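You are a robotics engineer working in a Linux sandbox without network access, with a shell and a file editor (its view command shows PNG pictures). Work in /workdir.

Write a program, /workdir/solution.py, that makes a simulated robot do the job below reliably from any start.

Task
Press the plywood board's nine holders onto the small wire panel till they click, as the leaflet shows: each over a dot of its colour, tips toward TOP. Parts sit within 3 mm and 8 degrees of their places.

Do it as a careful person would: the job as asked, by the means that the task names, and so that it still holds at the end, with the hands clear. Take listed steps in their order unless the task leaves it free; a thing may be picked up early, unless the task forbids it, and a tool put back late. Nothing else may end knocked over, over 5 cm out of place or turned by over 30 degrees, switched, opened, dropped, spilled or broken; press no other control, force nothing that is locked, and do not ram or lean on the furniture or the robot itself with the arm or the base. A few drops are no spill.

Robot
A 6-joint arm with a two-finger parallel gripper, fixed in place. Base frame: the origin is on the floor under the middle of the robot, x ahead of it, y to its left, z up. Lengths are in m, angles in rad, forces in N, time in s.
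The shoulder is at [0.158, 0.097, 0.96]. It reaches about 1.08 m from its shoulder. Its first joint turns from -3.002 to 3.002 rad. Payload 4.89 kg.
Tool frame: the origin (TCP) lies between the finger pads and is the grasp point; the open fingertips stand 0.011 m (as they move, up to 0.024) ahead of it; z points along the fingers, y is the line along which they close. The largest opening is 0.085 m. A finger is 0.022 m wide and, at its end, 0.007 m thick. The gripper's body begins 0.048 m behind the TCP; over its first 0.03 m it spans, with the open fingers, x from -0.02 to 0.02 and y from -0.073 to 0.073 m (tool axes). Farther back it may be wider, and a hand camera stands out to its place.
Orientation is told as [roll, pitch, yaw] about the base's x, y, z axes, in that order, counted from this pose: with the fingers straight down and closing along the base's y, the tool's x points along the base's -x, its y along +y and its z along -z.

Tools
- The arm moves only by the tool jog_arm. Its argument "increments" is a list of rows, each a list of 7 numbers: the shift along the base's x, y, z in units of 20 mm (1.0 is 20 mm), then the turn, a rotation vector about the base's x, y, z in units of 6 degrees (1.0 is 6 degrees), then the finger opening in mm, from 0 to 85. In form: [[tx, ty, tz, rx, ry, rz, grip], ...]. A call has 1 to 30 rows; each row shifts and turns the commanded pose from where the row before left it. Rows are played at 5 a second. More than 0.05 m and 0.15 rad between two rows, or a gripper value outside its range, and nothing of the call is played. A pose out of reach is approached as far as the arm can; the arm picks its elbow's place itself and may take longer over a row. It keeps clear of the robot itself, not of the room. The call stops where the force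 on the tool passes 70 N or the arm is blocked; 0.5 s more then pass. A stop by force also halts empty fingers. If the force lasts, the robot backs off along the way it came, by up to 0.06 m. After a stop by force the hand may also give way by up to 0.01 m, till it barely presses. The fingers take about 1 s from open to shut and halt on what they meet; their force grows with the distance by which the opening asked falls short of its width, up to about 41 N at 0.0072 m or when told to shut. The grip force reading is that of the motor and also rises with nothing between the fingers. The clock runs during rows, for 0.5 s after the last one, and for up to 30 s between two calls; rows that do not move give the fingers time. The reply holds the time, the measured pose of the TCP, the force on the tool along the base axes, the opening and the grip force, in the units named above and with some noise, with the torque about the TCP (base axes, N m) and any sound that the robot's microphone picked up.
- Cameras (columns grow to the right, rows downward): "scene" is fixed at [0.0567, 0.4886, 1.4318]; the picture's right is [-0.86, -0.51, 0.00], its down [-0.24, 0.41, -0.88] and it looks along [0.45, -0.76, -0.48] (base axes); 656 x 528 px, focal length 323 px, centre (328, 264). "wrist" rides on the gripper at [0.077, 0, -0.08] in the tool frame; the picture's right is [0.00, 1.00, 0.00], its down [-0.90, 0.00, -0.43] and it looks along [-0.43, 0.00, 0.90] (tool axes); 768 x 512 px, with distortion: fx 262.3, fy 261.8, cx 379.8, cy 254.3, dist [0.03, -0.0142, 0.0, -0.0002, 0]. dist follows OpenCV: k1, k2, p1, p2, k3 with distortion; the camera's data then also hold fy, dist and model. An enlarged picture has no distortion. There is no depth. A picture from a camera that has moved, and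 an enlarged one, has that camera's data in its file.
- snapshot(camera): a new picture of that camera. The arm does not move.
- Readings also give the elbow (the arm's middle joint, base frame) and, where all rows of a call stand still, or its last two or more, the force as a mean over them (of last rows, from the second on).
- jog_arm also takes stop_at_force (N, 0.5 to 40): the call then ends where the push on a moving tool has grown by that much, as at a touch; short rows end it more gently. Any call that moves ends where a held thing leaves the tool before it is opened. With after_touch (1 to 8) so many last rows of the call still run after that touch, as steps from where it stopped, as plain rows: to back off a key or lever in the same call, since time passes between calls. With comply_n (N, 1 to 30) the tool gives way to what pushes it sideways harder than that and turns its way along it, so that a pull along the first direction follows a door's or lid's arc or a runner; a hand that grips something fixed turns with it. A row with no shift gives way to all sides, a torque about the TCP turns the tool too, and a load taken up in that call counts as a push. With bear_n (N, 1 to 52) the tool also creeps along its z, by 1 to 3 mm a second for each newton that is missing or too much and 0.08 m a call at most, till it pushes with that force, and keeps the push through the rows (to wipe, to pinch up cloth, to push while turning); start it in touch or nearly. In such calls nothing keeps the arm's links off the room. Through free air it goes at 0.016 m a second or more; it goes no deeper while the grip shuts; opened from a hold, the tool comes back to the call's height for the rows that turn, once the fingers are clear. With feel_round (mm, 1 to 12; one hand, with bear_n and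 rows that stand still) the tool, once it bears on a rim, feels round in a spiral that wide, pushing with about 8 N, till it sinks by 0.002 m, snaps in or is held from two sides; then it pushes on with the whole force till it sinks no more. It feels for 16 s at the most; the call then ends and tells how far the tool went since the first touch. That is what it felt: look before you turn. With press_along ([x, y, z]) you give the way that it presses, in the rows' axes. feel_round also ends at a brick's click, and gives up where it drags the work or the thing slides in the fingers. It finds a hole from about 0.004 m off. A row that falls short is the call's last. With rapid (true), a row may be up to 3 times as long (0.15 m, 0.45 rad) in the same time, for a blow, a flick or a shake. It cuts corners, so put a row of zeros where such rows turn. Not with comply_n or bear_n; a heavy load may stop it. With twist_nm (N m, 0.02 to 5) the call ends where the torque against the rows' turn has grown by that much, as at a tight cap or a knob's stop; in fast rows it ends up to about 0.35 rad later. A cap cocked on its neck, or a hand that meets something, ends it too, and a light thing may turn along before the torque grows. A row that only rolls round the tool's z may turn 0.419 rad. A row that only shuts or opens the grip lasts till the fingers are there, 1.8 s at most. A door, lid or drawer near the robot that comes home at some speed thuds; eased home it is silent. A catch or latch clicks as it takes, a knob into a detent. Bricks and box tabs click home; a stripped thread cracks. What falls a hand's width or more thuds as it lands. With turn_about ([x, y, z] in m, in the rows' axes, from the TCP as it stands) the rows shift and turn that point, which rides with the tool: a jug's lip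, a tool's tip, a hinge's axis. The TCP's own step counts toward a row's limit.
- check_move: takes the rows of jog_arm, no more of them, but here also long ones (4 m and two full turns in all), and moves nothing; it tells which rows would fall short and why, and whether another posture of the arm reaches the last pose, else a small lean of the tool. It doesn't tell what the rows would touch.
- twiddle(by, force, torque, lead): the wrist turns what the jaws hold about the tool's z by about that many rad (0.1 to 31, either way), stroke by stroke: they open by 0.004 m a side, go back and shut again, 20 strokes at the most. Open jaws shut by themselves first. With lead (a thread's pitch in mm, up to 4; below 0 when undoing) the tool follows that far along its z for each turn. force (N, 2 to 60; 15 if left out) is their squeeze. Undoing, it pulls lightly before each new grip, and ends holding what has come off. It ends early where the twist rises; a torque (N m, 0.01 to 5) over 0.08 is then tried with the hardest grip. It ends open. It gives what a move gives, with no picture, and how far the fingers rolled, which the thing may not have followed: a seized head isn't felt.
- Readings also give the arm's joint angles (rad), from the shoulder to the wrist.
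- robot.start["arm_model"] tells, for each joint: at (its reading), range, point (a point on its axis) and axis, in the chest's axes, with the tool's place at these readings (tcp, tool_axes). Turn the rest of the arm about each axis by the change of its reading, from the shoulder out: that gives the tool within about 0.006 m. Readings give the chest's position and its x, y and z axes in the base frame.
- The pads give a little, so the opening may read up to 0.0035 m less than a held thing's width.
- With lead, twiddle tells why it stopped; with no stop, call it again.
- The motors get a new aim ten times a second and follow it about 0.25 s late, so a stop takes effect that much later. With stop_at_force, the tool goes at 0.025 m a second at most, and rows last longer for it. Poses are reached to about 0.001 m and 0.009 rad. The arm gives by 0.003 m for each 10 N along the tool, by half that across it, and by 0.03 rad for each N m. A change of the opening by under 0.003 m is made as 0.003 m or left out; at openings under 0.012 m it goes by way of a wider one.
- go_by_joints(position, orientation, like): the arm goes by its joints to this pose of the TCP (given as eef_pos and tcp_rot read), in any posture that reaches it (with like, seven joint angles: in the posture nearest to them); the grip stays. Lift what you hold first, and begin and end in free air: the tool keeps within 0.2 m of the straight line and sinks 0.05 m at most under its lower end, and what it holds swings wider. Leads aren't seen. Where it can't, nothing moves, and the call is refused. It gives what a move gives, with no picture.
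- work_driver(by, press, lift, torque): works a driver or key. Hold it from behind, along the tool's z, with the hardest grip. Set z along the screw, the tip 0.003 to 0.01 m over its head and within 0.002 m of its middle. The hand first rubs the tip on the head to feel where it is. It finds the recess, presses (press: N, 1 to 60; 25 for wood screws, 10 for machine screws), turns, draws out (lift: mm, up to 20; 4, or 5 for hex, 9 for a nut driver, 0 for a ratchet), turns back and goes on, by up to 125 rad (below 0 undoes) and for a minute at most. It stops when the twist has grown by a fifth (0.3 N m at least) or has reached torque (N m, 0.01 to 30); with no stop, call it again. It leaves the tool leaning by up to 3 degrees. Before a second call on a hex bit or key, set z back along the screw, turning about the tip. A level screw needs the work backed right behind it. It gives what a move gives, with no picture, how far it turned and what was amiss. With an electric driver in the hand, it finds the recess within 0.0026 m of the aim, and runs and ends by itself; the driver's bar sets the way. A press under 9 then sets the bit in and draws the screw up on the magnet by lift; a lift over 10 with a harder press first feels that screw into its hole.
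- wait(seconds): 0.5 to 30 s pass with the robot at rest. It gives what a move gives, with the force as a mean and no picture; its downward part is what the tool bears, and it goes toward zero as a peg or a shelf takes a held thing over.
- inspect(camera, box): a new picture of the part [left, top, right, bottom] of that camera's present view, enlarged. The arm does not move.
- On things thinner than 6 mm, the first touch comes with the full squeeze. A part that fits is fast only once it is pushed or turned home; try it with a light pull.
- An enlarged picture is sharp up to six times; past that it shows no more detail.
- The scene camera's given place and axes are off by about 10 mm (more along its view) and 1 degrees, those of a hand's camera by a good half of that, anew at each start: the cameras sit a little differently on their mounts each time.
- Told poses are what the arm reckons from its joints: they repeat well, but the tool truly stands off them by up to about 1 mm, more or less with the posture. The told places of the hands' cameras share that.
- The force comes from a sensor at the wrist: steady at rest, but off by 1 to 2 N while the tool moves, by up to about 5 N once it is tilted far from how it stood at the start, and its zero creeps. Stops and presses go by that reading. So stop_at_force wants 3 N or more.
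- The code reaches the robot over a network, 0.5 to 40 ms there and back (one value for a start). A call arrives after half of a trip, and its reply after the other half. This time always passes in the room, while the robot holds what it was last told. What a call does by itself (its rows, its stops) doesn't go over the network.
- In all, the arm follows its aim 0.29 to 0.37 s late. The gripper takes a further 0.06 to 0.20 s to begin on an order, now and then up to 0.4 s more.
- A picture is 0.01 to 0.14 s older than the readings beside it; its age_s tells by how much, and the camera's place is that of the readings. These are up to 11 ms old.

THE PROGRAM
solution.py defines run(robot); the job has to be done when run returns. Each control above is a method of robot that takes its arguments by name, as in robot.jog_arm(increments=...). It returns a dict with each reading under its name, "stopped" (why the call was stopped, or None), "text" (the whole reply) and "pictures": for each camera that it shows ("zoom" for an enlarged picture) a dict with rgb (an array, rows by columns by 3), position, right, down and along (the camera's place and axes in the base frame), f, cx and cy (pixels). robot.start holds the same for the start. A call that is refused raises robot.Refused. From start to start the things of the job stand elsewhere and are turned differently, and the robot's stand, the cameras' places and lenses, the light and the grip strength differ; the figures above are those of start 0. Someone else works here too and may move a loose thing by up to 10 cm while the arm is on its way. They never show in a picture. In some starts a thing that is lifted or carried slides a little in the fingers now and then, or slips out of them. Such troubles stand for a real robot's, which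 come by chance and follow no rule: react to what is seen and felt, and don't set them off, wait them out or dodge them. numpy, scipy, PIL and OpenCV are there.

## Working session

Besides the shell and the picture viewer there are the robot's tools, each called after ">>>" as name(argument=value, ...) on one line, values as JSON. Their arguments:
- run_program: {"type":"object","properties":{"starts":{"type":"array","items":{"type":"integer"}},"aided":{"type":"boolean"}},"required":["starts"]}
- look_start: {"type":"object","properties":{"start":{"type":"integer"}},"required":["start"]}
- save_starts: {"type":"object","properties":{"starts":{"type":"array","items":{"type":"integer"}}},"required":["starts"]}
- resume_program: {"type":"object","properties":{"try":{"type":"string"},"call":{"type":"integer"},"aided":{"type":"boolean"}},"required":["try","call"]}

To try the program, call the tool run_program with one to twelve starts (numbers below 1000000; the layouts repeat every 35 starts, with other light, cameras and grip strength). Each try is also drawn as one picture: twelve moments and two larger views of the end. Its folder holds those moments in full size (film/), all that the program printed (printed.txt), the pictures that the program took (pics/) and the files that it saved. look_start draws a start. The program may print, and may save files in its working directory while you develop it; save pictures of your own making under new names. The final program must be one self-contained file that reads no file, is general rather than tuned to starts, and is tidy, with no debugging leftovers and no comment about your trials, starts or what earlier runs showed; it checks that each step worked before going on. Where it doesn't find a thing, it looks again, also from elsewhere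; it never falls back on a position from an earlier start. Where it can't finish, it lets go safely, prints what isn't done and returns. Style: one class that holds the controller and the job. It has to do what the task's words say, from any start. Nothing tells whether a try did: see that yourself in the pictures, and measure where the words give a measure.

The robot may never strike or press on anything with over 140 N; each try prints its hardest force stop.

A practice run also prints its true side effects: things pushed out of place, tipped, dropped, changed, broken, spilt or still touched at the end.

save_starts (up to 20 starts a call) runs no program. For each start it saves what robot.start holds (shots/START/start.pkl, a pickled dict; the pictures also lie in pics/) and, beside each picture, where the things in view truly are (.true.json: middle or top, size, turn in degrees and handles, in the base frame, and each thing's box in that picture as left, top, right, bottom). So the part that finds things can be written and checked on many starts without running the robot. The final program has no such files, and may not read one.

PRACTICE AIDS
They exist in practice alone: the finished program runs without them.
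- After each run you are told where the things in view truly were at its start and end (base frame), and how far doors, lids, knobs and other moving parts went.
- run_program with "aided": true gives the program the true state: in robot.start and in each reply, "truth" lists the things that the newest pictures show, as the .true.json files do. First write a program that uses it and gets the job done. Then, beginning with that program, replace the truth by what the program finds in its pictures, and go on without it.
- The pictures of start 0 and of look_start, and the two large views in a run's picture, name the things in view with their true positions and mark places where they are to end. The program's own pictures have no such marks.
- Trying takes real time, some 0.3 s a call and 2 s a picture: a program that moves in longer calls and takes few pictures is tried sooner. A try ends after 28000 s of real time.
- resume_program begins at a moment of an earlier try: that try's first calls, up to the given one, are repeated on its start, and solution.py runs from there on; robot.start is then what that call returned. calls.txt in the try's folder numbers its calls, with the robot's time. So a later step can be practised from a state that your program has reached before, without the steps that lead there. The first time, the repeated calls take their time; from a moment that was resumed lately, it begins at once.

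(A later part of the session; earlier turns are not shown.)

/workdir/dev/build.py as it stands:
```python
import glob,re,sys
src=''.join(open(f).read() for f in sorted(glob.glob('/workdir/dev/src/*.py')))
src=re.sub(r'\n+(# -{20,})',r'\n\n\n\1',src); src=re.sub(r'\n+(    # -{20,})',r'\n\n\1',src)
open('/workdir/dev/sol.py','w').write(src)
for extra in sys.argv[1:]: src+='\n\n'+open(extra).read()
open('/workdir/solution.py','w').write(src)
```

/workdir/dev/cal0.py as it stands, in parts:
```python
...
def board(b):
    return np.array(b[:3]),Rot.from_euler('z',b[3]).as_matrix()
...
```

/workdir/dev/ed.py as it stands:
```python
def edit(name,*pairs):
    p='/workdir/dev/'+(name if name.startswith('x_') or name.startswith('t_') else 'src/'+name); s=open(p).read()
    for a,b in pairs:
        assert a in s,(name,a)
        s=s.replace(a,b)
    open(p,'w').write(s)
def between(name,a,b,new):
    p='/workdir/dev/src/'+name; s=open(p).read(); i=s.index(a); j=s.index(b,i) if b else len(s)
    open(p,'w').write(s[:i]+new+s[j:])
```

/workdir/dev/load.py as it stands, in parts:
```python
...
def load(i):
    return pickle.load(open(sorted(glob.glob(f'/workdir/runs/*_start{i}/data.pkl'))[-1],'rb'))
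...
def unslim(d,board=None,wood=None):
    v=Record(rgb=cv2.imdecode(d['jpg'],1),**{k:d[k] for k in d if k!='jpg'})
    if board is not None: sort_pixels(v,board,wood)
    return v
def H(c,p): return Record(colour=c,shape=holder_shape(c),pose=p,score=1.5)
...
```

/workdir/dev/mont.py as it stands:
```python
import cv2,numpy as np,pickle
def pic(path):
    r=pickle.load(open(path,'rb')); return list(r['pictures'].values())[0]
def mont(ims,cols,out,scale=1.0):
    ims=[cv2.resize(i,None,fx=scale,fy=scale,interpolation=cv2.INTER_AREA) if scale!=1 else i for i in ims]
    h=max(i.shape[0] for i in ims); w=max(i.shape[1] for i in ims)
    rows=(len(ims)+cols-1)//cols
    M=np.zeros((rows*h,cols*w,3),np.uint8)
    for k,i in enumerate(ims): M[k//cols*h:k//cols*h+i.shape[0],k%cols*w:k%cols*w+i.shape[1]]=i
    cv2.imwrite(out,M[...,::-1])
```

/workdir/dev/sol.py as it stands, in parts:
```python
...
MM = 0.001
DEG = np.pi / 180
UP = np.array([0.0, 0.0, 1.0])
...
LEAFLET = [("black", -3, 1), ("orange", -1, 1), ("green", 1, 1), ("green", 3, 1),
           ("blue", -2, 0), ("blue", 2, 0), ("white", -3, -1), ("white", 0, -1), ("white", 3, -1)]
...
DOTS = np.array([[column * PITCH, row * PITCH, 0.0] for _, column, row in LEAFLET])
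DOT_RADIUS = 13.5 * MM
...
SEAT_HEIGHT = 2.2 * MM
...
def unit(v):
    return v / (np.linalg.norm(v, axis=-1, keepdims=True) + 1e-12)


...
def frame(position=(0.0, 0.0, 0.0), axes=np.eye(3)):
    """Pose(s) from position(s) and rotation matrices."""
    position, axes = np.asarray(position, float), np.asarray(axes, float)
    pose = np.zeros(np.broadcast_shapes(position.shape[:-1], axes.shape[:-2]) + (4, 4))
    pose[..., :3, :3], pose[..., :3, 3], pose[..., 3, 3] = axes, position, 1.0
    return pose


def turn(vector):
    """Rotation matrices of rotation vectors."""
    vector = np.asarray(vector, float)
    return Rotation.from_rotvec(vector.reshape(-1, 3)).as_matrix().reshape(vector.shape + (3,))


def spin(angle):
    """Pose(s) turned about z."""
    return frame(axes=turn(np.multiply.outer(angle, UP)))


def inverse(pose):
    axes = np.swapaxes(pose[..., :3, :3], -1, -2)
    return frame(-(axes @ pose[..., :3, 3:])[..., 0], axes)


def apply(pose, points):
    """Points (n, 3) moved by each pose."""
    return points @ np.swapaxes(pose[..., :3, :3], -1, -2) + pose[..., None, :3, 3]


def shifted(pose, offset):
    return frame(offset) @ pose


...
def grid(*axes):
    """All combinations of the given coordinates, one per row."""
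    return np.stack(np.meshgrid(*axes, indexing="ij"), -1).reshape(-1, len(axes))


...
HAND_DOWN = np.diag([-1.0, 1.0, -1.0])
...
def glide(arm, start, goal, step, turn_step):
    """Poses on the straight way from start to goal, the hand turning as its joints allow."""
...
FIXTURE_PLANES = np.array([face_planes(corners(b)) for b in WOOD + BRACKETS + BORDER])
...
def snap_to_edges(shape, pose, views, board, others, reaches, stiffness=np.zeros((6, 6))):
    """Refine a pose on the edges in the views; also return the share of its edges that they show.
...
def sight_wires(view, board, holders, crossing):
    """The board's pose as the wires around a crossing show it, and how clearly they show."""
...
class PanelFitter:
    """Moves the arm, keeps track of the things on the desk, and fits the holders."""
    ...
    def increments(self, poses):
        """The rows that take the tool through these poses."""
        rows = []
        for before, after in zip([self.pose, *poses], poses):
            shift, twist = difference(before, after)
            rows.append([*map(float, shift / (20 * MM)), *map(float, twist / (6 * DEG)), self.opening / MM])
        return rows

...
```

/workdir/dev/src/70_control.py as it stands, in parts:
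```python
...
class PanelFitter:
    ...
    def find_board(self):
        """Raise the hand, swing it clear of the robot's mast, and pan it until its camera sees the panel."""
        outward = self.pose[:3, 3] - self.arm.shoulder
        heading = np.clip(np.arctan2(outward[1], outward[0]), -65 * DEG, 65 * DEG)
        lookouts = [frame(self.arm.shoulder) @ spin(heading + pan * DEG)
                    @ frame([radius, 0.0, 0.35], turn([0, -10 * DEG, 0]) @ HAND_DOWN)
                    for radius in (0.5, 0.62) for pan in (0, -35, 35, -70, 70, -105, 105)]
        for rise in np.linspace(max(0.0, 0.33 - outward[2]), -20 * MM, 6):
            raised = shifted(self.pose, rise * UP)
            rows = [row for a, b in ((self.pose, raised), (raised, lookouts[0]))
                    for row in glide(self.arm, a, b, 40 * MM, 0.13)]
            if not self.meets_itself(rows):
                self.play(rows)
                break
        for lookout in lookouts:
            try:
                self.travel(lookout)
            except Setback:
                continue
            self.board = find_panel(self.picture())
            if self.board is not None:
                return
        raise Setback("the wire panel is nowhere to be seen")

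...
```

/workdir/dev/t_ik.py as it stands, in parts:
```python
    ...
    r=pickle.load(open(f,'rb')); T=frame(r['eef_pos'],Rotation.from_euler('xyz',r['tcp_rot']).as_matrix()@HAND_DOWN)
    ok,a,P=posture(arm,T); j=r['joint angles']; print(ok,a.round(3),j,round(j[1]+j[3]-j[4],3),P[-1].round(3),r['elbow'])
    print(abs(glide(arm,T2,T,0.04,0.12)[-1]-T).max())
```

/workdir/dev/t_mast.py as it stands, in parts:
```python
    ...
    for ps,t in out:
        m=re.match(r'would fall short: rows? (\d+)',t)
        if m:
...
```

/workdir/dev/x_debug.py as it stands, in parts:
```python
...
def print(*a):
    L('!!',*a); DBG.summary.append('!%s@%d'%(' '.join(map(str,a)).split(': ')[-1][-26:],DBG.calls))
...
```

```bash
cd /workdir; cat > /tmp/x.py <<'E'
def run(robot):
    f=PanelFitter(robot); o=f.pose[:3,3]-f.arm.shoulder; out=unit(o*[1,1,0]); left=np.cross(UP,out)
    print(robot.start['joint angles'])
    def lookout(h,r=.5,z=.35): return frame(f.arm.shoulder)@spin(h*DEG)@frame([r,0,z],turn([0,-10*DEG,0])@HAND_DOWN)
    def chk(name,stops):
        rows=[r for a,b in zip([f.pose,*stops],stops) for r in glide(f.arm,a,b,40*MM,.13)]
        some=rows[::-(len(rows)//30+1)][::-1]
        t=robot.check_move(increments=f.increments(some))['text']
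        print(name,len(some),t.replace('would fall short: ','').replace("the arm would meet the robot's body",'B').split('rad')[0][:70])
    chk('still',[f.pose])
    for n,d in (('out',out),('in',-out),('left',left),('up',UP),('down',-UP)):
        for s in (.01,.06): chk(n+str(s),[shifted(f.pose,d*s)])
    for a in (0,.04,.08,.12):
        for u in (0,-.04): chk('o%.2f u%.2f'%(a,u),[shifted(f.pose,out*a+UP*u),lookout(-65)])
    q=frame(f.arm.shoulder)@spin(35*DEG)@frame(-f.arm.shoulder)@f.pose
    chk('arc',[frame(f.arm.shoulder)@spin(k*5*DEG)@frame(-f.arm.shoulder)@f.pose for k in range(1,8)]+[lookout(-65)])
    g=lookout(-65)
    try:
        r=robot.go_by_joints(position=g[:3,3].tolist(),orientation=Rotation.from_matrix(g[:3,:3]@HAND_DOWN).as_euler('xyz').tolist(),like=list(robot.start['joint angles']))
        print(r['text'][:420])
    except robot.Refused as e: print('refused',e)
E
python3 dev/build.py /tmp/x.py
```

```text
(no output)
```

>>> run_program(starts=[390], aided=true)

```text
start 390: the program ran to its end; ended at 3 s after 21 calls; force stops 0; side effects: none; picture: runs/035_start390/film.png
truly, at the start (base frame, m): caliper sleeve middle [0.574, -0.589, 0.869], turned 121.0 degrees; pliers fork middle [0.253, -0.754, 0.877], turned 133.0 degrees; long clip hook middle [0.509, -0.477, 0.877], turned -29.0 degrees; long clip hook middle [0.176, -0.658, 0.868], turned -130.0 degrees; pen loop middle [0.237, -0.875, 0.879], turned 50.0 degrees; pen loop middle [0.588, -0.465, 0.878], turned -166.0 degrees; short clip hook middle [0.651, -0.5, 0.869], turned 53.0 degrees; short clip hook middle [0.204, -0.77, 0.878], turned 123.0 degrees; short clip hook middle [0.153, -0.79, 0.878], turned -94.0 degrees
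truly, at the end (base frame, m): caliper sleeve middle [0.574, -0.589, 0.869], turned 121.0 degrees; pliers fork middle [0.253, -0.754, 0.877], turned 133.0 degrees; long clip hook middle [0.509, -0.477, 0.877], turned -29.0 degrees; long clip hook middle [0.176, -0.658, 0.868], turned -130.0 degrees; pen loop middle [0.237, -0.875, 0.879], turned 50.0 degrees; pen loop middle [0.588, -0.465, 0.878], turned -166.0 degrees; short clip hook middle [0.651, -0.5, 0.869], turned 53.0 degrees; short clip hook middle [0.204, -0.77, 0.878], turned 123.0 degrees; short clip hook middle [0.153, -0.79, 0.878], turned -94.0 degrees
[-2.011, -0.058, 0.0, 1.447, 1.389, 1.571, -2.011]
still 1 every row is in reach
out0.01 1 every row is in reach
out0.06 2 every row is in reach
in0.01 1 row 1 (row 1: B; short by 0.008 m and 0.0 
in0.06 2 row 1, 2 (row 1: B; short by 0.026 m and 0.0 
left0.01 1 every row is in reach
left0.06 2 every row is in reach
up0.01 1 row 1 (row 1: B; short by 0.01 m and 0.0 
up0.06 2 row 1, 2 (row 1: B; short by 0.03 m and 0.0 
down0.01 1 every row is in reach
down0.06 2 row 1, 2 (row 1: B; short by 0.017 m and 0.0 
o0.00 u0.00 10 row 2, 3, 4, 5, 6, 7, 8, 9, 10 (row 2: B; short by 0.032 m and 0.122 
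o0.00 u-0.04 11 row 1, 2, 4, 5, 6, 7, 8, 9, 10, 11 (row 1: B; short by 0.007 m and 0.0
o0.04 u0.00 10 every row is in reach
o0.04 u-0.04 11 every row is in reach
o0.08 u0.00 11 every row is in reach
o0.08 u-0.04 12 every row is in reach
o0.12 u0.00 12 every row is in reach
o0.12 u-0.04 14 every row is in reach
arc 28 every row is in reach
clock: 3.0
eef_pos: [0.2715, -0.453, 1.3104]
tcp_rot: [0.0, -0.175, -1.129]
wrist_force: [-0.6, -0.6, 0.1]
torque: [0.08, -0.07, 0.01]
finger_gap: 0.0851
finger_force: 0.0
joint angles: [-1.431, -0.056, 0.0, 1.241, 1.351, 1.52, -0.297]
elbow: [0.064, 0.025, 1.384]
chest position: [0.0, 0.0001, 0.96]
chest axes: [[1.0, 0.0001, 0.0], [-0.0001, 1.0, 0.0], [0.0, 0.0, 1.0]]
```

```bash
cd /workdir; python3 - <<'E'
import sys; sys.path.insert(0,'dev')
from ed import *
edit('70_control.py',('''        for rise in np.linspace(max(0.0, 0.33 - outward[2]), -20 * MM, 6):
            raised = shifted(self.pose, rise * UP)
''','''        for stretch, rise in grid([0.0, 0.1, 0.2], np.linspace(max(0.0, 0.33 - outward[2]), 0, 3)):
            raised = shifted(self.pose, np.r_[stretch * outward[:2], rise])
'''),('-65 * DEG, 65 * DEG','-60 * DEG, 60 * DEG'))
E
cat > /tmp/x.py <<'E'
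def run(robot):
    f=PanelFitter(robot); print(f.pose[:3,3].round(2),robot.start['joint angles'][0],end=' ')
    m=f.meets_itself
    def mi(p):
        r=m(p); print('X' if r else '.',end=''); return r
    f.meets_itself=mi
    f.find_board(); print(f.board[:3,3].round(3))
E
python3 dev/build.py /tmp/x.py; grep -n -B3 -A12 'DOUBT' runs/031_start53/log.txt | cut -c1-200; grep -n -B14 -A22 -m1 'de out between' runs/031_start75/log.txt | cut -c1-200
```

```text
261-   sight#65 free x1 sup 0.91 d [0.1 0.1 0. ] [ 0.2  0.2 -0.2] gap 18.1 
262-   wires 0.76 [ 2.4  0.3 -0.2]
263-   sight#66 free x1 sup 0.49 d [ 0.  1. -0.] [-0.9 -0.1  0.3] gap 18.1 
264:!! DOUBT
265-  look#26 call 865 [110. -36.  19.] 3 views: white[109 -36  18] el89 az-65 s1.06
266-     true: pen lo[72  0 19] t0 | short [108 -37  18] t0
267-!! All nine holders are pressed home.
38-  look#6 call 182 [204.  65.   7.] 3 views: orange[204  65   7] el-5 az-167 s1.74
39-     true: pliers[204  64   8] t96
40- t255 call 182 stand orange[204  65   7] el-5 az-167 s1.74 c3.33 m0.18 axx w28 o37 lean 45>49 at[220  64]
41-   sight#7 free x1 sup 0.91 d [1.2 0.3 0.6] [-0.2 -0.1 -0.1] gap 37.3 
42-   feel short 1.0 [ 0.9 -0.2  0.4] F [ 2.3 -0.5 -0.2] 
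43-   sight#8 held x1 sup 0.89 d [-0.1  0.4 -0.2] [-1.3 -0.4  1.8] gap 28.1 
44-   feel short 2.9 [-0.1 -0.   2.9] F [0.  1.6 1.1] stop
45-STEP 2 call 201
46-  look#7 call 210 [220.  64.  22.] 3 views: blue[282  87   9] el0 az94 s1.39 | white[230 -11   7] el0 az-102 s1.39 | orange[220  64  22] el89 az145 s1.74
47-     true: pliers[220  63  22] t0
48- t303 call 210 SEAT orange[220  64  22] el89 az145 s1.74 c-1.00 m0.92 axx w28 o37 lean 0>0 tip13.5
49-   sight#9 free x1 sup 0.89 d [0.5 0.4 0.4] [ 0.1 -0.2  0.2] gap 36.8 
50-   feel short 0.8 [ 0.6  0.5 -0.4] F [ 0.3 -1.5  0.4] 
51-   sight#10 held x1 sup 0.33 d [ 0.   0.4 13.4] [-1.1  1.4 -0.3] gap 28.1 SLID
52:!! Setback: the pliers fork can't be made out between the fingers
53-STEP 2 call 223
54-!! PARK
55-   sight#11 held x1 sup 0.28 d [-0.   0.5  9.1] [-0.5  0.  -0.3] gap 28.1 SLID
56-!! the pliers fork can't be made out between the fingers
57-!! BY TOUCH
58-   feel short 64.6 [-0.1 -0.1 64.6] F [ 0.3 -1.1  1.1] stop
59-STEP 2 call 232
60-  look#8 call 241 [-271.  -66.   10.] 3 views: orange[-275  -70   21] el89 az149 s1.76
61-     true: pliers[-276  -71   22] t0
62- t362 call 241 SEAT orange[-275  -70   21] el89 az149 s1.76 c-1.00 m0.92 axx w28 o37 lean 0>0 tip13.5
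63-   sight#12 free x1 sup 0.88 d [-0.  -0.1  0.1] [0.1 0.  0.3] gap 37.3 
64-   feel short 0.4 [-0.3  0.  -0.2] F [ 0.5 -1.3  0.2] 
65-   sight#13 held x1 sup 0.84 d [ 0.  -0.4  3.1] [ 0.1  0.3 -0.1] gap 28.1 SLID
66-   sight#14 held x1 sup 0.84 d [ 0.  -0.3 -0. ] [0.2 0.2 0.3] gap 28.1 
67-   wires 0.76 [-1.1  1.9 -0.5]
68-   feel short 12.9 [ 0.8 -0.3 12.9] F [ 0.2 -0.7  0.1] stop
69-   sight#15 held x1 sup 0.85 d [0.3 0.3 0.2] [-0.3 -0.  -0.1] gap 28.1 
70-   wires 0.65 [-1.  -1.6 -0.6]
71-   feel short 13.2 [-0.1  0.  13.2] F [ 0.2 -1.2  0.3] stop
72-   sight#16 held x1 sup 0.84 d [-0.3 -0.  -0.3] [ 0.1  0.2 -0.3] gap 28.1 
73-   wires 0.81 [-1.1  1.8 -0.6]
74-   feel short 13.2 [ 0.4  0.4 13.2] F [-0.5 -0.7  0.5] stop
```

>>> run_program(starts=[390,320,250], aided=true)

```text
start 390: the program ran to its end; ended at 4 s after 10 calls; force stops 0; side effects: none; picture: runs/036_start390/film.png
truly, at the start (base frame, m): caliper sleeve middle [0.574, -0.589, 0.869], turned 121.0 degrees; pliers fork middle [0.253, -0.754, 0.877], turned 133.0 degrees; long clip hook middle [0.509, -0.477, 0.877], turned -29.0 degrees; long clip hook middle [0.176, -0.658, 0.868], turned -130.0 degrees; pen loop middle [0.237, -0.875, 0.879], turned 50.0 degrees; pen loop middle [0.588, -0.465, 0.878], turned -166.0 degrees; short clip hook middle [0.651, -0.5, 0.869], turned 53.0 degrees; short clip hook middle [0.204, -0.77, 0.878], turned 123.0 degrees; short clip hook middle [0.153, -0.79, 0.878], turned -94.0 degrees
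truly, at the end (base frame, m): caliper sleeve middle [0.574, -0.589, 0.869], turned 121.0 degrees; pliers fork middle [0.253, -0.754, 0.877], turned 133.0 degrees; long clip hook middle [0.509, -0.477, 0.877], turned -29.0 degrees; long clip hook middle [0.176, -0.658, 0.868], turned -130.0 degrees; pen loop middle [0.237, -0.875, 0.879], turned 50.0 degrees; pen loop middle [0.588, -0.465, 0.878], turned -166.0 degrees; short clip hook middle [0.651, -0.5, 0.869], turned 53.0 degrees; short clip hook middle [0.204, -0.77, 0.878], turned 123.0 degrees; short clip hook middle [0.153, -0.79, 0.878], turned -94.0 degrees
[-0.01 -0.47  1.21] -2.011 XXXXX..[ 0.373 -0.61   0.87 ]

start 320: the program ran to its end; ended at 4 s after 7 calls; force stops 0; side effects: none; picture: runs/036_start320/film.png
truly, at the start (base frame, m): caliper sleeve middle [0.574, -0.589, 0.869], turned 121.0 degrees; pliers fork middle [0.253, -0.754, 0.877], turned 133.0 degrees; long clip hook middle [0.509, -0.477, 0.877], turned -29.0 degrees; long clip hook middle [0.176, -0.658, 0.868], turned -130.0 degrees; pen loop middle [0.237, -0.875, 0.879], turned 50.0 degrees; pen loop middle [0.588, -0.465, 0.878], turned -166.0 degrees; short clip hook middle [0.651, -0.5, 0.869], turned 53.0 degrees; short clip hook middle [0.204, -0.77, 0.878], turned 123.0 degrees; short clip hook middle [0.153, -0.79, 0.878], turned -94.0 degrees
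truly, at the end (base frame, m): caliper sleeve middle [0.574, -0.589, 0.869], turned 121.0 degrees; pliers fork middle [0.253, -0.754, 0.877], turned 133.0 degrees; long clip hook middle [0.509, -0.477, 0.877], turned -29.0 degrees; long clip hook middle [0.176, -0.658, 0.868], turned -130.0 degrees; pen loop middle [0.237, -0.875, 0.879], turned 50.0 degrees; pen loop middle [0.588, -0.465, 0.878], turned -166.0 degrees; short clip hook middle [0.651, -0.5, 0.869], turned 53.0 degrees; short clip hook middle [0.204, -0.77, 0.878], turned 123.0 degrees; short clip hook middle [0.153, -0.79, 0.878], turned -94.0 degrees
[ 0.03 -0.47  1.21] -1.925 XX..[ 0.383 -0.616  0.876]

start 250: the program ran to its end; ended at 4 s after 6 calls; force stops 0; side effects: none; picture: runs/036_start250/film.png
truly, at the start (base frame, m): caliper sleeve middle [0.574, -0.589, 0.869], turned 121.0 degrees; pliers fork middle [0.253, -0.754, 0.877], turned 133.0 degrees; long clip hook middle [0.509, -0.477, 0.877], turned -29.0 degrees; long clip hook middle [0.176, -0.658, 0.868], turned -130.0 degrees; pen loop middle [0.237, -0.875, 0.879], turned 50.0 degrees; pen loop middle [0.588, -0.465, 0.878], turned -166.0 degrees; short clip hook middle [0.651, -0.5, 0.869], turned 53.0 degrees; short clip hook middle [0.204, -0.77, 0.878], turned 123.0 degrees; short clip hook middle [0.153, -0.79, 0.878], turned -94.0 degrees; small wire panel middle [0.376, -0.616, 0.879], turned -135.0 degrees
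truly, at the end (base frame, m): caliper sleeve middle [0.574, -0.589, 0.869], turned 121.0 degrees; pliers fork middle [0.253, -0.754, 0.877], turned 133.0 degrees; long clip hook middle [0.509, -0.477, 0.877], turned -29.0 degrees; long clip hook middle [0.176, -0.658, 0.868], turned -130.0 degrees; pen loop middle [0.237, -0.875, 0.879], turned 50.0 degrees; pen loop middle [0.588, -0.465, 0.878], turned -166.0 degrees; short clip hook middle [0.651, -0.5, 0.869], turned 53.0 degrees; short clip hook middle [0.204, -0.77, 0.878], turned 123.0 degrees; short clip hook middle [0.153, -0.79, 0.878], turned -94.0 degrees
[ 0.1  -0.48  1.19] -1.777 X..[ 0.379 -0.621  0.859]
```

```bash
cd /workdir; cat dev/src/80_actions.py
```

```text
    # ------------------------------------------------------------ handling a holder

    def view_of(self, shape, pose):
        """A picture that a holder at this pose fills."""
        centre = middle_of(shape, pose)
        distance = np.linalg.norm((self.pose @ self.mount)[:3, 3] - centre)
        return self.sorted_view(centre, float(np.clip(distance / (shape.height + 25 * MM) * 1.7, 2, 4.5)))

    def withdraw(self, distance):
        self.slide(-distance * self.pose[:3, 2], step=6 * MM)

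    def reach_depth(self, holder, tool):
        """How far the tool must back off from this pose to be clear of the holder."""
        behind = apply(inverse(tool) @ holder.pose, holder.shape.corners)[:, 2].min()
        return max(HOVER, tip_reach(0.0) - behind + 15 * MM)

    def pick_up(self, move):
        """Take a loose holder with the planned grip and lift it."""
        holder, name = move.holder, NAMES[move.holder.colour]
        back = self.reach_depth(holder, holder.pose @ move.grip)
        self.poor_grips.append(holder.pose @ move.grip)
        self.set_fingers(move.opening)
        self.travel(backed_off(holder.pose @ move.grip, back))
        seen = sight(self.view_of(holder.shape, holder.pose), self.board, holder, holder.pose, self.neighbours(holder))
        shift = middle_of(holder.shape, seen.pose) - middle_of(holder.shape, holder.pose)
        if seen.support < 0.5:
            raise Setback(f"the {name} is no longer where it was")
        holder.pose = shifted(holder.pose, shift)
        goal = holder.pose @ move.grip
        self.settle(backed_off(goal, back))
        if self.feel_to(goal[:3, 3]) > 2.5 * MM:
            self.withdraw(back)
            raise Setback(f"the fingers met something on their way to the {name}")
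        self.set_fingers(0)
        if not -4.5 * MM < self.gap - move.width < 2 * MM:
            self.set_fingers(move.opening)
            self.withdraw(back)
            raise Setback(f"the grip on the {name} failed")
        holder.in_hand, holder.width = inverse(self.pose) @ holder.pose, self.gap
        holder.in_hand = frame(holder.in_hand[:3, 3] * [1, 0, 1] + inverse(move.grip)[:3, 3] * [0, 1, 0],
                               move.grip[:3, :3].T)
        self.held, self.loose = holder, [other for other in self.loose if other is not holder]
        self.relief = self.terrain()
        self.free_from_wires()
        self.slide((goal[2, 3] + HOVER - self.pose[2, 3]) * UP, step=6 * MM)
        exposure = SAFE_FRONT - apply(inverse(self.board), holder.pose[None, :3, 3])[0, 1]
        if exposure > 40 * MM:  # away from the desk's edge before anything else
            self.play(self.route(shifted(self.pose, exposure * self.board[:3, 1])) or [])

    def wires_below(self):
        """How far the hand camera shows the wires under the held holder from their place, and how clearly."""
        holder = self.held
        holder.pose = self.pose @ holder.in_hand
        centre = apply(inverse(self.board), middle_of(holder.shape, holder.pose)[None])[0]
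        below = np.clip(centre, [-0.13, -0.055, 0.0], [0.13, 0.055, 0.0])
        view = self.sorted_view(self.on_board(*below), 2.5)
        wires, support = sight_wires(view, self.board, [holder, *self.neighbours()], below)
        return apply(wires, below[None])[0] - self.on_board(*below), support

    def free_from_wires(self):
        """Work the held holder out from between the wires; put it back if the loose panel comes along."""
        start, way = self.pose, self.way_out()
        if not way:
            return
        offset, support = self.wires_below()
        if not self.play(way, stop_at_force=8.0):
            new_offset, new_support = self.wires_below()
            if new_support > 0.7 * support and np.linalg.norm(new_offset - offset) < 2.5 * MM:
                return
        reached = np.argmin([abs(pose - self.pose).sum() for pose in way])
        self.play([*way[reached::-1], start])
        self.loose.append(self.let_go())
        raise Setback("the holder is caught on the wires")

    def hover_over(self, place):
        """Carry the held holder to just above a place and see how it sits in the fingers; return the view."""
        holder, name = self.held, NAMES[self.held.colour]
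        for _ in range(3):
            self.travel(shifted(place @ inverse(holder.in_hand), HOVER * UP))
            expected = self.pose @ holder.in_hand
            view = self.view_of(holder.shape, expected)
            seen = sight_in_hand(view, self.board, holder)
            if seen.support < 0.5:
                raise Setback(f"the {name} can't be made out between the fingers")
            holder.pose, holder.in_hand = seen.pose, inverse(self.pose) @ seen.pose
            if apart(holder.shape, seen.pose, expected) < 2.5 * MM:
                return view
            goal = place @ inverse(holder.in_hand)
            if not self.entry(goal[None], holder.width, holder.width + FINGER_ROOM, self.relief)[0]:
                break
        raise Setback(f"the {name} has slid too far in the fingers")

    def lower_to(self, goal, force):
        """Come straight down on a pose from above; return how far above it something was touched."""
        self.settle(shifted(goal, HOVER * UP))
        self.zero = self.force_at_rest()
        return self.feel_to(goal[:3, 3] - 4 * MM * UP, force) - 4 * MM

    def rise_over(self, goal):
        self.slide(goal[:3, 3] + HOVER * UP - self.pose[:3, 3], step=6 * MM)

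    def let_go(self):
        """Open the fingers around the held holder and draw them back."""
        holder, self.held = self.held, None
        holder.pose = self.pose @ holder.in_hand
        self.set_fingers(holder.width + FINGER_ROOM)
        self.withdraw(self.reach_depth(holder, self.pose))
        return holder

    def put_down(self, place):
        """Set the held holder on the plywood."""
        self.hover_over(place)
        goal = place @ inverse(self.held.in_hand)
        if self.lower_to(goal, 3.0) > 5 * MM:
            self.rise_over(goal)
            self.hover_over(place)
            goal = place @ inverse(self.held.in_hand)
            if self.lower_to(goal, 3.0) > 5 * MM:
                self.rise_over(goal)
                self.poor_spots.append(apply(inverse(self.board), place[None, :3, 3])[0])
                self.unsure.append(place[:3, 3])
                raise Setback("something lies where the holder was to be put down")
        self.loose.append(self.let_go())
        self.relief = self.terrain()

    def drag(self, move):
        """Slide a holder to a roomier place with the shut fingertips on top of it."""
        self.poor_grips.append(move.tool)
        self.poor_ways.append((move.holder.pose, unit(move.way)))
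        self.set_fingers(0)
        self.travel(shifted(move.tool, HOVER * UP))
        if self.feel_to(move.tool[:3, 3] - 4 * MM * UP, 3.0) < 8 * MM and self.reply["stopped"]:
            self.slide(-MM * UP)
            self.slide(move.way, step=3 * MM, stop_at_force=8.0)
        self.slide(HOVER * UP, step=6 * MM)
        self.unsure.append(middle_of(move.holder.shape, move.holder.pose) + move.way / 2)

    def push(self, move):
        """Tip a holder out of a cell of the panel with the side of the shut fingertips."""
        self.poor_ways.append((move.holder.pose, unit(move.way)))
        self.set_fingers(0)
        self.travel(shifted(move.tool, HOVER * UP))
        if self.feel_to(move.tool[:3, 3], 3.0) < 3 * MM:
            self.slide(move.way, step=2 * MM, stop_at_force=6.0)
            self.slide(-1.5 * MM * unit(move.way))
        self.slide(HOVER * UP, step=6 * MM)
        self.unsure.append(middle_of(move.holder.shape, move.holder.pose) + move.way / 2)

    # ------------------------------------------------------------ pressing a holder home

    def force_at_rest(self):
        self.play([self.pose] * 3)
        return np.array(self.reply["wrist_force"])

    def load_to(self, force, till_click=False):
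        """Lower or raise the aim in small steps till the hand pushes straight down with a force."""
        for _ in range(30):
            felt = np.array(self.reply["wrist_force"]) - self.zero
            if abs(felt[2] - force) < 1.5 or (till_click and self.clicked):
                return
            aim = np.r_[0.15 * felt[:2], np.clip(0.35 * (felt[2] - force), -2.0, 5.0)] * MM
            self.play([shifted(self.pose, aim)] * 3)

    def push_till_click(self):
        """Push down ever harder till it clicks, then ease off.

        The panel lies loose in its brackets, so the hand must never pull on a seated holder.
        """
        self.load_to(PRESS_LIMIT, till_click=True)
        self.load_to(2.0)

    def registered(self, view, place, holders):
        """A place on the panel, corrected by where a view shows the wires around it."""
        crossing = apply(inverse(self.board), place[None, :3, 3])[0] * [1, 1, 0]
        wires, support = sight_wires(view, self.board, holders, crossing)
        return wires @ inverse(self.board) @ place if support > 0.55 else place

    def straddle(self, place):
        """Lower the held holder till its legs straddle both wires of its crossing."""
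        highest = -np.inf
        for x, y in ((0, 0), (-1.3, 0), (1.3, 0), (0, 1.2), (0, -1.2), (-2.6, 0), (2.6, 0)):
            seat = self.registered(self.hover_over(place), place, [self.held, *self.neighbours()])
            goal = seat @ inverse(self.held.in_hand) @ frame([x * MM, y * MM, 0.0])
            if self.lower_to(goal, 8.0) < 5 * MM or self.clicked or self.pose[2, 3] < highest - 5.5 * MM:
                return
            highest = max(highest, self.pose[2, 3])
            self.rise_over(goal)
        raise Setback(f"the legs of the {NAMES[self.held.colour]} don't go over the wires")

    def press_on_top(self, holder):
        """Press a holder that stands on its crossing with the shut fingertips; return whether it is down."""
        tilt, roll = grid([0, 10 * DEG, 20 * DEG], [0, np.pi]).T
        goals = self.pointing_at(holder.pose[:3, 3] + holder.shape.height * UP, tilt, roll)
        goal = goals[self.entry(goals, 0.0, 0.0, self.terrain(holder)).argmax()]
        self.set_fingers(0)
        self.travel(shifted(goal, HOVER * UP))
        down = -3 * MM < self.lower_to(goal, 4.0) < 6 * MM
        if down:
            self.clicked = False
            self.push_till_click()
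        self.rise_over(goal)
        return down

    def sits_at(self, holder, place):
        """Whether the hand camera shows the holder at this place on the panel."""
        view, others = self.view_of(holder.shape, place), self.neighbours(holder)
        place = self.registered(view, place, [holder, *others])
        seen = sight(view, self.board, holder, place, others)
        return seen.support > 0.5 and apart(holder.shape, seen.pose, place) < 3 * MM

    def check_seat(self, step):
        """See that a fitted holder is on its crossing; if a closer look finds it off there, it counts as loose."""
        holder = self.seated[step]
        if self.sits_at(holder, holder.pose):
            return
        del self.seated[step]
        self.look_closely(middle_of(holder.shape, holder.pose))
        axis = np.outer([0, holder.shape.height], UP)
        elsewhere = [other for other in self.loose if abs(apply(other.pose - holder.pose, axis)).max() > 4 * MM]
        if len(elsewhere) == len(self.loose) and self.missing(holder.colour) <= 0:
            raise Setback(f"the {NAMES[holder.colour]} is off its crossing")
        self.loose, self.seated[step] = elsewhere, holder
        self.relief = self.terrain()

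    def count_as_seated(self, holder, place, step):
        holder.pose, self.seated[step] = place, holder
        self.loose = [other for other in self.loose if other is not holder]
        self.relief = self.terrain()
        self.check_seat(step)

    def press_home(self, place, step):
        """Press the held holder onto its crossing till it clicks, and let go."""
        self.clicked = False
        self.straddle(place)
        self.push_till_click()
        holder = self.let_go()
        if not self.clicked:
            self.unsure.append(middle_of(holder.shape, place))
            raise Setback(f"the {NAMES[holder.colour]} didn't click")
        self.count_as_seated(holder, place, step)

    def press_in_place(self, step):
        """If a loose holder already stands on a step's crossing, press it home from above."""
        for holder, place in product(self.loose, self.seat_poses(step)):
            if holder.colour == LEAFLET[step][0] and apart(holder.shape, holder.pose, place) < 4 * MM:
                self.looked = []
                if self.press_on_top(holder):
                    self.count_as_seated(holder, place, step)
                return
```

```bash
cd /workdir; sed -n 74,90p runs/031_start75/log.txt | cut -c1-160; python3 - <<'E'
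import re,glob
for r in sorted(glob.glob('runs/031*')+glob.glob('runs/026*')):
    L=open(r+'/log.txt').read().split('\n'); out=[];cur=None
    for l in L:
        if ' SEAT ' in l: cur=[l.split('SEAT ')[1][:3]]; out.append(cur)
        elif l.startswith('STEP'): cur=None
        elif cur is not None and 'load' in l: cur=None
        elif cur is not None and 'wires' in l:
            m=re.search(r'wires (\S+) \[(.*)\]',l); v=[float(x) for x in m.group(2).split()]; cur.append('%s(%.1f,%.1f)'%(m.group(1)[1:],v[0],v[1]))
    print(r[5:],' | '.join(' '.join(c) for c in out))
E
```

```text
   feel short 13.2 [ 0.4  0.4 13.2] F [-0.5 -0.7  0.5] stop
   sight#17 held x1 sup 0.85 d [ 0.  0. -0.] [-0.1  0.   0.1] gap 28.1 
   wires 0.66 [-1.   0.9 -0.4]
   feel short 10.0 [-0.2 -0.4 10. ] F [-0.4 -1.3  1.6] stop
   sight#18 held x1 sup 0.85 d [-0.1  0.  -0.1] [ 0. -0. -0.] gap 28.1 
   wires 0.78 [-0.9  1.7 -0.7]
   feel short 5.1 [-0.6 -0.1  5. ] F [-0.6 -1.1  0.6] stop
   load 55.0 F [-1.3  1.7 26.8] at [-1.4  1.4  1.5] True gap 28.1
   load 2.0 F [ 1.4 -3.3  2.6] at [-1.4  1.1  1.5] True gap 28.1
   wires 0.68 [-1.5 -1.6 -0.4]
   sight#19 free x1 sup 0.66 d [ 1.4 -0.1  0.8] [ 0.1 -0.7  0.1] gap 37.3 
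STEP 3 call 308
  look#9 call 317 [-193.   -3.    6.] 3 views: green[-194   -3    6] el-5 az106 s1.73
     true: long c[-193   -4    8] t96
 t469 call 317 stand green[-194   -3    6] el-5 az106 s1.73 c3.05 m0.34 axy w5 o14 lean 35>60 at[-210  -16]
   sight#20 free x1 sup 0.90 d [0.4 0.  0.3] [ 0.7 -0.1  0. ] gap 14.0 
   feel short 0.4 [-0.   0.4  0.1] F [ 0.3 -1.8 -1.5] 
026_start35 bla .93(0.6,0.8) | ora .84(-0.3,-0.0) | gre .82(-0.1,-0.2) | gre .85(0.2,-0.2) | blu .85(-0.5,0.3) | blu .86(-0.2,-0.1) | whi .82(-1.0,-0.3) | whi .79(-0.2,0.0) | whi .85(-1.0,-0.2)
026_start37 bla .92(0.2,0.2) | ora | ora .86(-0.3,-0.3) | gre .78(-0.1,-0.7) | gre .79(-0.0,-0.5) | blu .92(0.4,-0.5) | blu .91(0.5,-0.3) | whi .83(0.2,-0.3) | whi .81(-0.3,-0.7) | whi .85(-0.2,-0.8)
026_start39 bla | bla .88(-0.1,0.2) | ora | ora .82(0.4,-0.4) | gre .81(0.2,-0.3) | gre .82(0.3,-0.3) | blu .90(0.4,-0.2) | blu .88(0.3,-0.2) | whi .83(0.0,-0.7) | whi | whi .80(0.3,-0.3) | whi .80(0.1,-0.4)
026_start40 
026_start45 bla .90(-0.4,0.0) | ora .77(-1.0,0.5) .75(-1.1,0.4) | gre .74(-1.1,-0.3) | gre .78(-1.0,-0.6) | blu .88(-0.9,-0.4) | blu .84(-1.1,-1.0) | whi .73(-0.8,-0.1) | whi .78(-1.7,-0.1) | whi .85(-1.6,-0.4)
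026_start50 bla .87(0.2,0.3) | ora .86(0.3,0.3) | gre .85(0.2,-0.1) | gre .83(0.2,-0.5) | blu .88(0.3,0.3) | blu .79(0.3,-0.3) | whi .82(-0.4,0.2) | whi .83(-0.4,-0.1) | whi .80(-0.2,-0.3)
031_start35 bla .90(0.0,0.7) | ora .83(-0.1,0.4) | gre .82(-0.4,1.2) | gre .85(-0.2,1.5) | blu .88(-0.5,1.2) | blu .87(-0.8,0.8) | whi .82(-0.7,1.0) | whi .83(-0.5,1.8) .81(-0.4,1.6) | whi .83(-0.4,-1.0)
031_start40 
031_start41 bla .93(0.4,0.0) | ora .76(0.1,0.4) | gre .72(0.4,-0.3) | gre .74(0.2,-0.8) | blu .88(0.4,0.0) | blu .90(0.3,-0.6) | whi .78(-0.3,-0.5) | whi .77(-0.3,-0.8) | whi .82(-0.1,-0.5)
031_start48 bla .91(0.3,-0.2) | ora .88(0.1,0.2) | gre .92(0.1,-0.1) | gre .84(0.3,-0.9) | blu .93(0.2,-0.7) | blu .86(0.7,-0.7) | whi .86(0.3,-0.3) | whi .85(0.2,-0.5) | whi .87(0.6,-0.7)
031_start53 bla .85(0.1,0.8) | ora .85(0.3,-0.2) | gre .83(0.3,-0.5) | gre .83(0.0,-0.1) | blu .84(-0.2,0.1) | blu .90(-0.6,-0.4) | whi .82(0.5,-1.2) | whi .89(-0.5,-0.7) | whi .68(-2.7,1.1) .80(-0.7,1.5)
031_start75 bla .90(-1.0,0.3) | ora | ora .76(-1.1,1.9) .65(-1.0,-1.6) .81(-1.1,1.8) .66(-1.0,0.9) .78(-0.9,1.7) | gre .62(-0.2,2.7) | gre .64(0.1,2.6) | blu .86(-0.6,0.4) | blu .88(-0.8,0.7) | whi .71(0.6,2.6) .80(-0.9,1.9) | whi .78(-1.1,1.7) | whi .68(-0.8,1.6)
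```

```bash
cd /workdir/dev; export OMP_NUM_THREADS=1 PYTHONPATH=.:$PYTHONPATH; python3 - <<'E'
from load import *
ims=[cv2.imread('/workdir/runs/031_start75/d%03d.jpg'%k)[...,::-1] for k in (10,11,14,15)]
mont(ims,2,'/workdir/v/a.png',.9)
E
```

```text
(no output)
```

View /workdir/v/a.png

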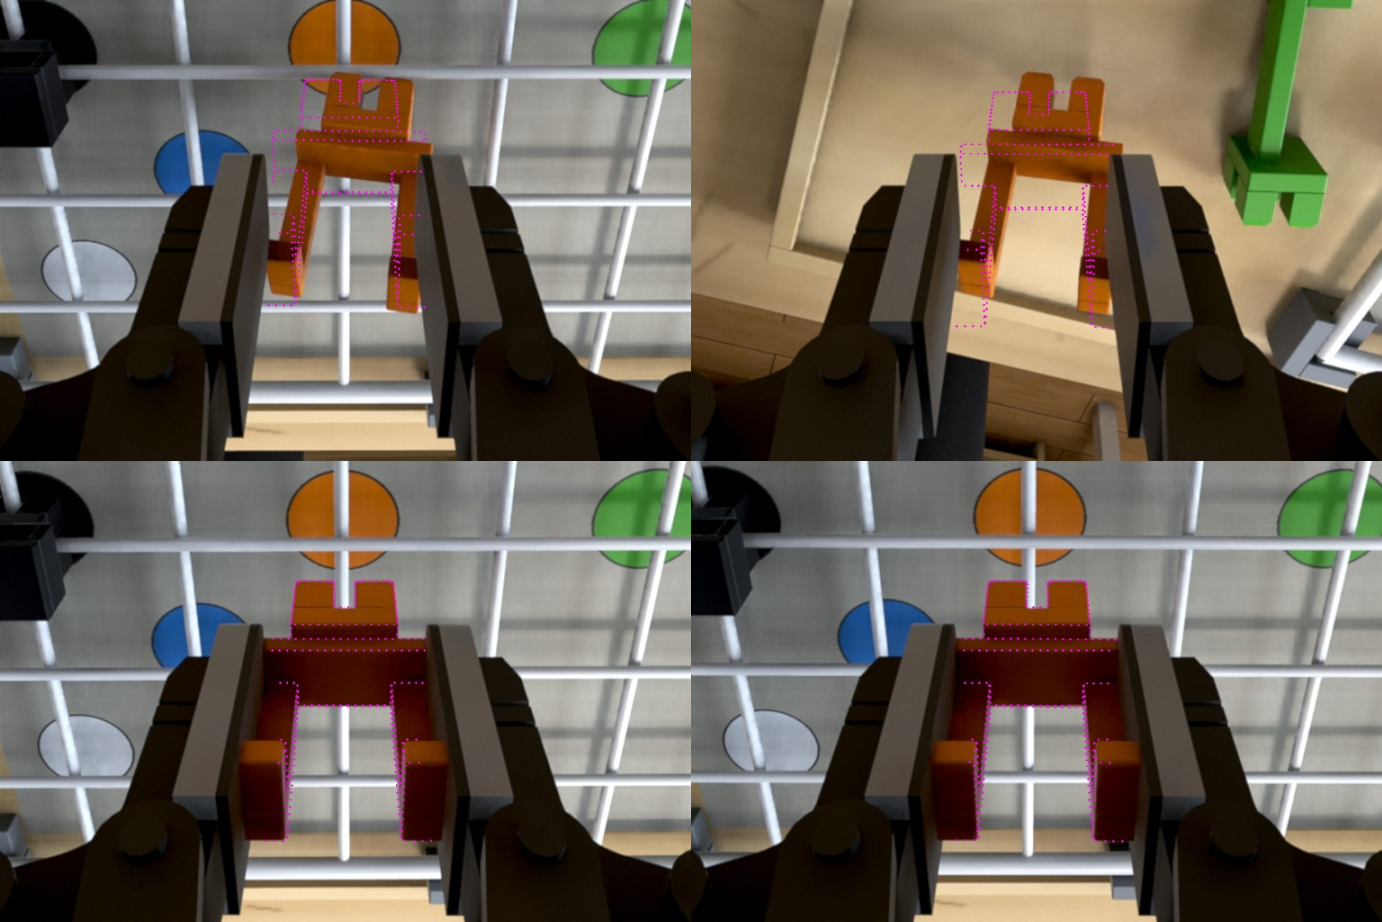

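```bash
cd /workdir/dev; export OMP_NUM_THREADS=1 PYTHONPATH=.:$PYTHONPATH; grep -n 'DOTS =\|DOT_RADIUS =' sol.py; cat > t_wires.py <<'E'
from load import *
import re,sys
data=[]
for r in sorted(glob.glob('/workdir/runs/031*')+glob.glob('/workdir/runs/026*')+glob.glob('/workdir/runs/014*')):
    cur=None
    for l in open(r+'/log.txt'):
        if ' SEAT ' in l: cur=dict(run=r,sights=[],step=step)
        elif l.startswith('STEP'): cur=None; step=int(l.split()[1])-1
        elif cur and 'held' in l: cur['sights'].append(int(re.search(r'#(\d+)',l).group(1)))
        elif cur and 'load 2.0' in l:
            F,at=[np.array(list(map(float,x.split()))) for x in re.findall(r'\[(.*?)\]',l)]; cur.update(F=F,at=at); data.append(cur); cur=None
def dots(view,board,holders,crossing):
    a=turn(np.outer(np.arange(40)*np.pi/20,UP))
    rec=Record(edges=(DOTS[:,None]+DOT_RADIUS*a[:,:,0]).reshape(-1,3),directions=np.tile(a[:,:,1],(9,1)),planes=FIXTURE_PLANES[1:],middle=crossing+10*MM*UP)
    return snap_to_edges(rec,board,[view],board,holders,np.array([2.5,1.8,1.2,0.9])*MM,np.diag([0.05,0.05,0.5,10,10,1e-3]))
R=[]
for c in data:
    D=pickle.load(open(c['run']+'/d%03d.pkl'%c['sights'][-1],'rb')); b=D['board']; v=unslim(D['view'],b,D['wood'])
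    hs=[H(D['colour'],D['seen'])]+[H(LEAFLET[k][0],b@frame(DOTS[k]*[1,1,0]+SEAT_HEIGHT*UP)) for k in range(c['step'])]
    x=DOTS[c['step']]*[1,1,0]; off=lambda r:np.r_[(apply(inverse(b)@r[0],x[None])[0]-x)*1e3,r[1]]
    R.append((c['run'][14:],c['step'],off(sight_wires(v,b,hs,x)),off(dots(v,b,hs,x)),c['at'],c['F']@b[:3,:3]))
pickle.dump((data,R),open('/tmp/wires.pkl','wb'))
W,Dd,A=[np.array([r[k] for r in R]) for k in (2,3,4)]
print(len(R),'dots-wires mean',(Dd-W).mean(0),'sd',(Dd-W).std(0)); print('wires-at',(W[:,:2]-A[:,:2]).std(0),'dots-at',(Dd[:,:2]-A[:,:2]).mean(0),(Dd[:,:2]-A[:,:2]).std(0),'dot sup',np.percentile(Dd[:,3],[0,5,50]))
for r in R:
    if abs(r[2]-r[3])[:2].max()>.9 or '75' in r[0]: print(*r[:2],*[x.round(1) for x in r[2:]])
E
python3 t_wires.py
```

```text
35:DOTS = np.array([[column * PITCH, row * PITCH, 0.0] for _, column, row in LEAFLET])
36:DOT_RADIUS = 13.5 * MMTraceback (most recent call last):
  File "/workdir/dev/t_wires.py", line 9, in <module>
    elif cur and 'held' in l: cur['sights'].append(int(re.search(r'#(\d+)',l).group(1)))
                                                       ^^^^^^^^^^^^^^^^^^^^^^^^^^^^
AttributeError: 'NoneType' object has no attribute 'group'
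```

```bash
cd /workdir/dev; export OMP_NUM_THREADS=1 PYTHONPATH=.:$PYTHONPATH; sed -i "s/'held' in l/' held x1' in l/" t_wires.py; python3 t_wires.py
```

```text
174 dots-wires mean [-0.02  0.19 -0.02 -0.11] sd [0.33 0.48 0.48 0.27]
wires-at [0.29 0.4 ] dots-at [0.   0.22] [0.39 0.5 ] dot sup [0.   0.   0.83]
014_start10 8 [-0.6 -0.3  0.1  0.9] [-0.   0.8 -0.5  0.8] [-0.7  0.3  2.4] [0.7 0.  2.9]
014_start11 8 [ 0.1  0.1 -0.   0.8] [ 0.6 -0.9 -1.5  0. ] [0.4 0.  2.6] [-0.6 -0.6  2.6]
014_start13 7 [-0.5 -0.6 -0.   0.8] [-1.   0.4 -0.3  0.8] [-0.1 -0.7  2.9] [-0.7  0.   1.5]
014_start16 6 [ 0.2 -0.2  0.1  0.8] [-0.3  1.2 -1.   0. ] [ 0.3 -0.3  3.4] [0.2 0.2 3.2]
014_start16 8 [ 0.2 -0.7 -0.   0.9] [-0.   0.5 -0.5  0.8] [-0.2 -0.5  2.2] [ 0.3 -0.   1.2]
014_start17 6 [ 0.  -0.4 -0.2  0.8] [-0.2  0.9 -1.2  0. ] [0.3 0.  2. ] [0.  0.6 3. ]
014_start17 8 [ 0.1 -0.8 -0.1  0.9] [ 0.   0.3 -0.7  0.8] [ 0.2 -0.4  2.4] [1.8 1.5 2.9]
014_start18 6 [ 0.1 -0.3 -0.2  0.8] [-0.4  0.9 -0.7  0.8] [-0.1 -0.4  3.3] [-0.8  0.7  2.7]
014_start19 7 [-1.1 -0.  -0.2  0.8] [-1.2 -1.2 -1.3  0. ] [-1.4 -0.3  2.5] [1.2 1.1 2.8]
014_start19 8 [-0.7 -0.1 -0.2  0.8] [-0.9 -1.  -1.1  0. ] [-1.2  0.   2.8] [-0.1  0.9  1.3]
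026_start37 6 [ 0.2 -0.3 -0.4  0.8] [-0.   0.8 -1.1  0. ] [-0.1 -0.2  2. ] [1.5 3.3 2.7]
026_start45 6 [-0.8 -0.1 -0.1  0.7] [-0.5  1.1 -0.6  0.8] [-0.4  0.2  2.5] [1.5 1.4 2.8]
031_start35 7 [-0.4  1.6 -0.5  0.8] [ 0.   0.3 -1.5  0. ] [-0.5  0.3  1.3] [1.5 3.  2.5]
031_start41 6 [-0.3 -0.5 -0.3  0.8] [-0.4  0.6 -0.5  0.8] [-0.3 -0.8  3.1] [0.2 0.7 2.8]
031_start48 6 [ 0.3 -0.3 -0.4  0.9] [-0.   0.6 -0.5  0.8] [ 0.6 -0.4  2.4] [0.1 0.6 2.6]
031_start53 6 [ 0.5 -1.1 -0.2  0.8] [ 0.1 -0.1 -0.7  0.8] [ 0.5 -0.7  2.5] [0.8 1.2 3.3]
031_start53 8 [-0.7  1.5 -0.4  0.8] [-0.7  0.3 -1.6  0. ] [-1.1  0.2  2. ] [0.6 2.5 2.8]
031_start75 0 [-1.   0.3 -0.4  0.9] [-1.2  0.4 -0.4  0.8] [-0.7  0.3  1.9] [ 0.8 -0.2  0.8]
031_start75 1 [-0.9  1.7 -0.7  0.8] [-0.7  1.5 -0.3  0.8] [-1.4  1.1  1.5] [1.3 3.3 2.6]
031_start75 2 [-0.2  2.7  0.1  0.6] [-0.9  1.7 -0.4  0.7] [-1.4  1.3  1.2] [-0.1 -0.7  3.3]
031_start75 3 [ 0.1  2.6 -0.   0.6] [-0.5  2.1  0.   0.8] [-0.3  0.9  1.1] [0.9 1.6 3. ]
031_start75 4 [-0.6  0.4 -0.5  0.9] [-1.   0.1 -0.2  0.9] [-0.4  0.3  2.6] [-0.2  0.4  2.8]
031_start75 5 [-0.8  0.7 -0.6  0.9] [-1.   0.5 -0.5  0.8] [-0.6  0.7  1.5] [-0.4 -0.1  2. ]
031_start75 6 [-0.9  1.9 -0.3  0.8] [-0.7  0.9 -1.4  0. ] [-1.3  1.1  1.9] [-0.3  0.3  1. ]
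031_start75 7 [-1.1  1.7 -0.4  0.8] [-0.8  0.9 -1.4  0. ] [-1.1  1.5  1.9] [-0.1  0.3  2.5]
031_start75 8 [-0.8  1.6 -0.2  0.7] [-0.5  1.3 -1.5  0. ] [-0.6  1.9  1.8] [2.3 1.  2.4]
```

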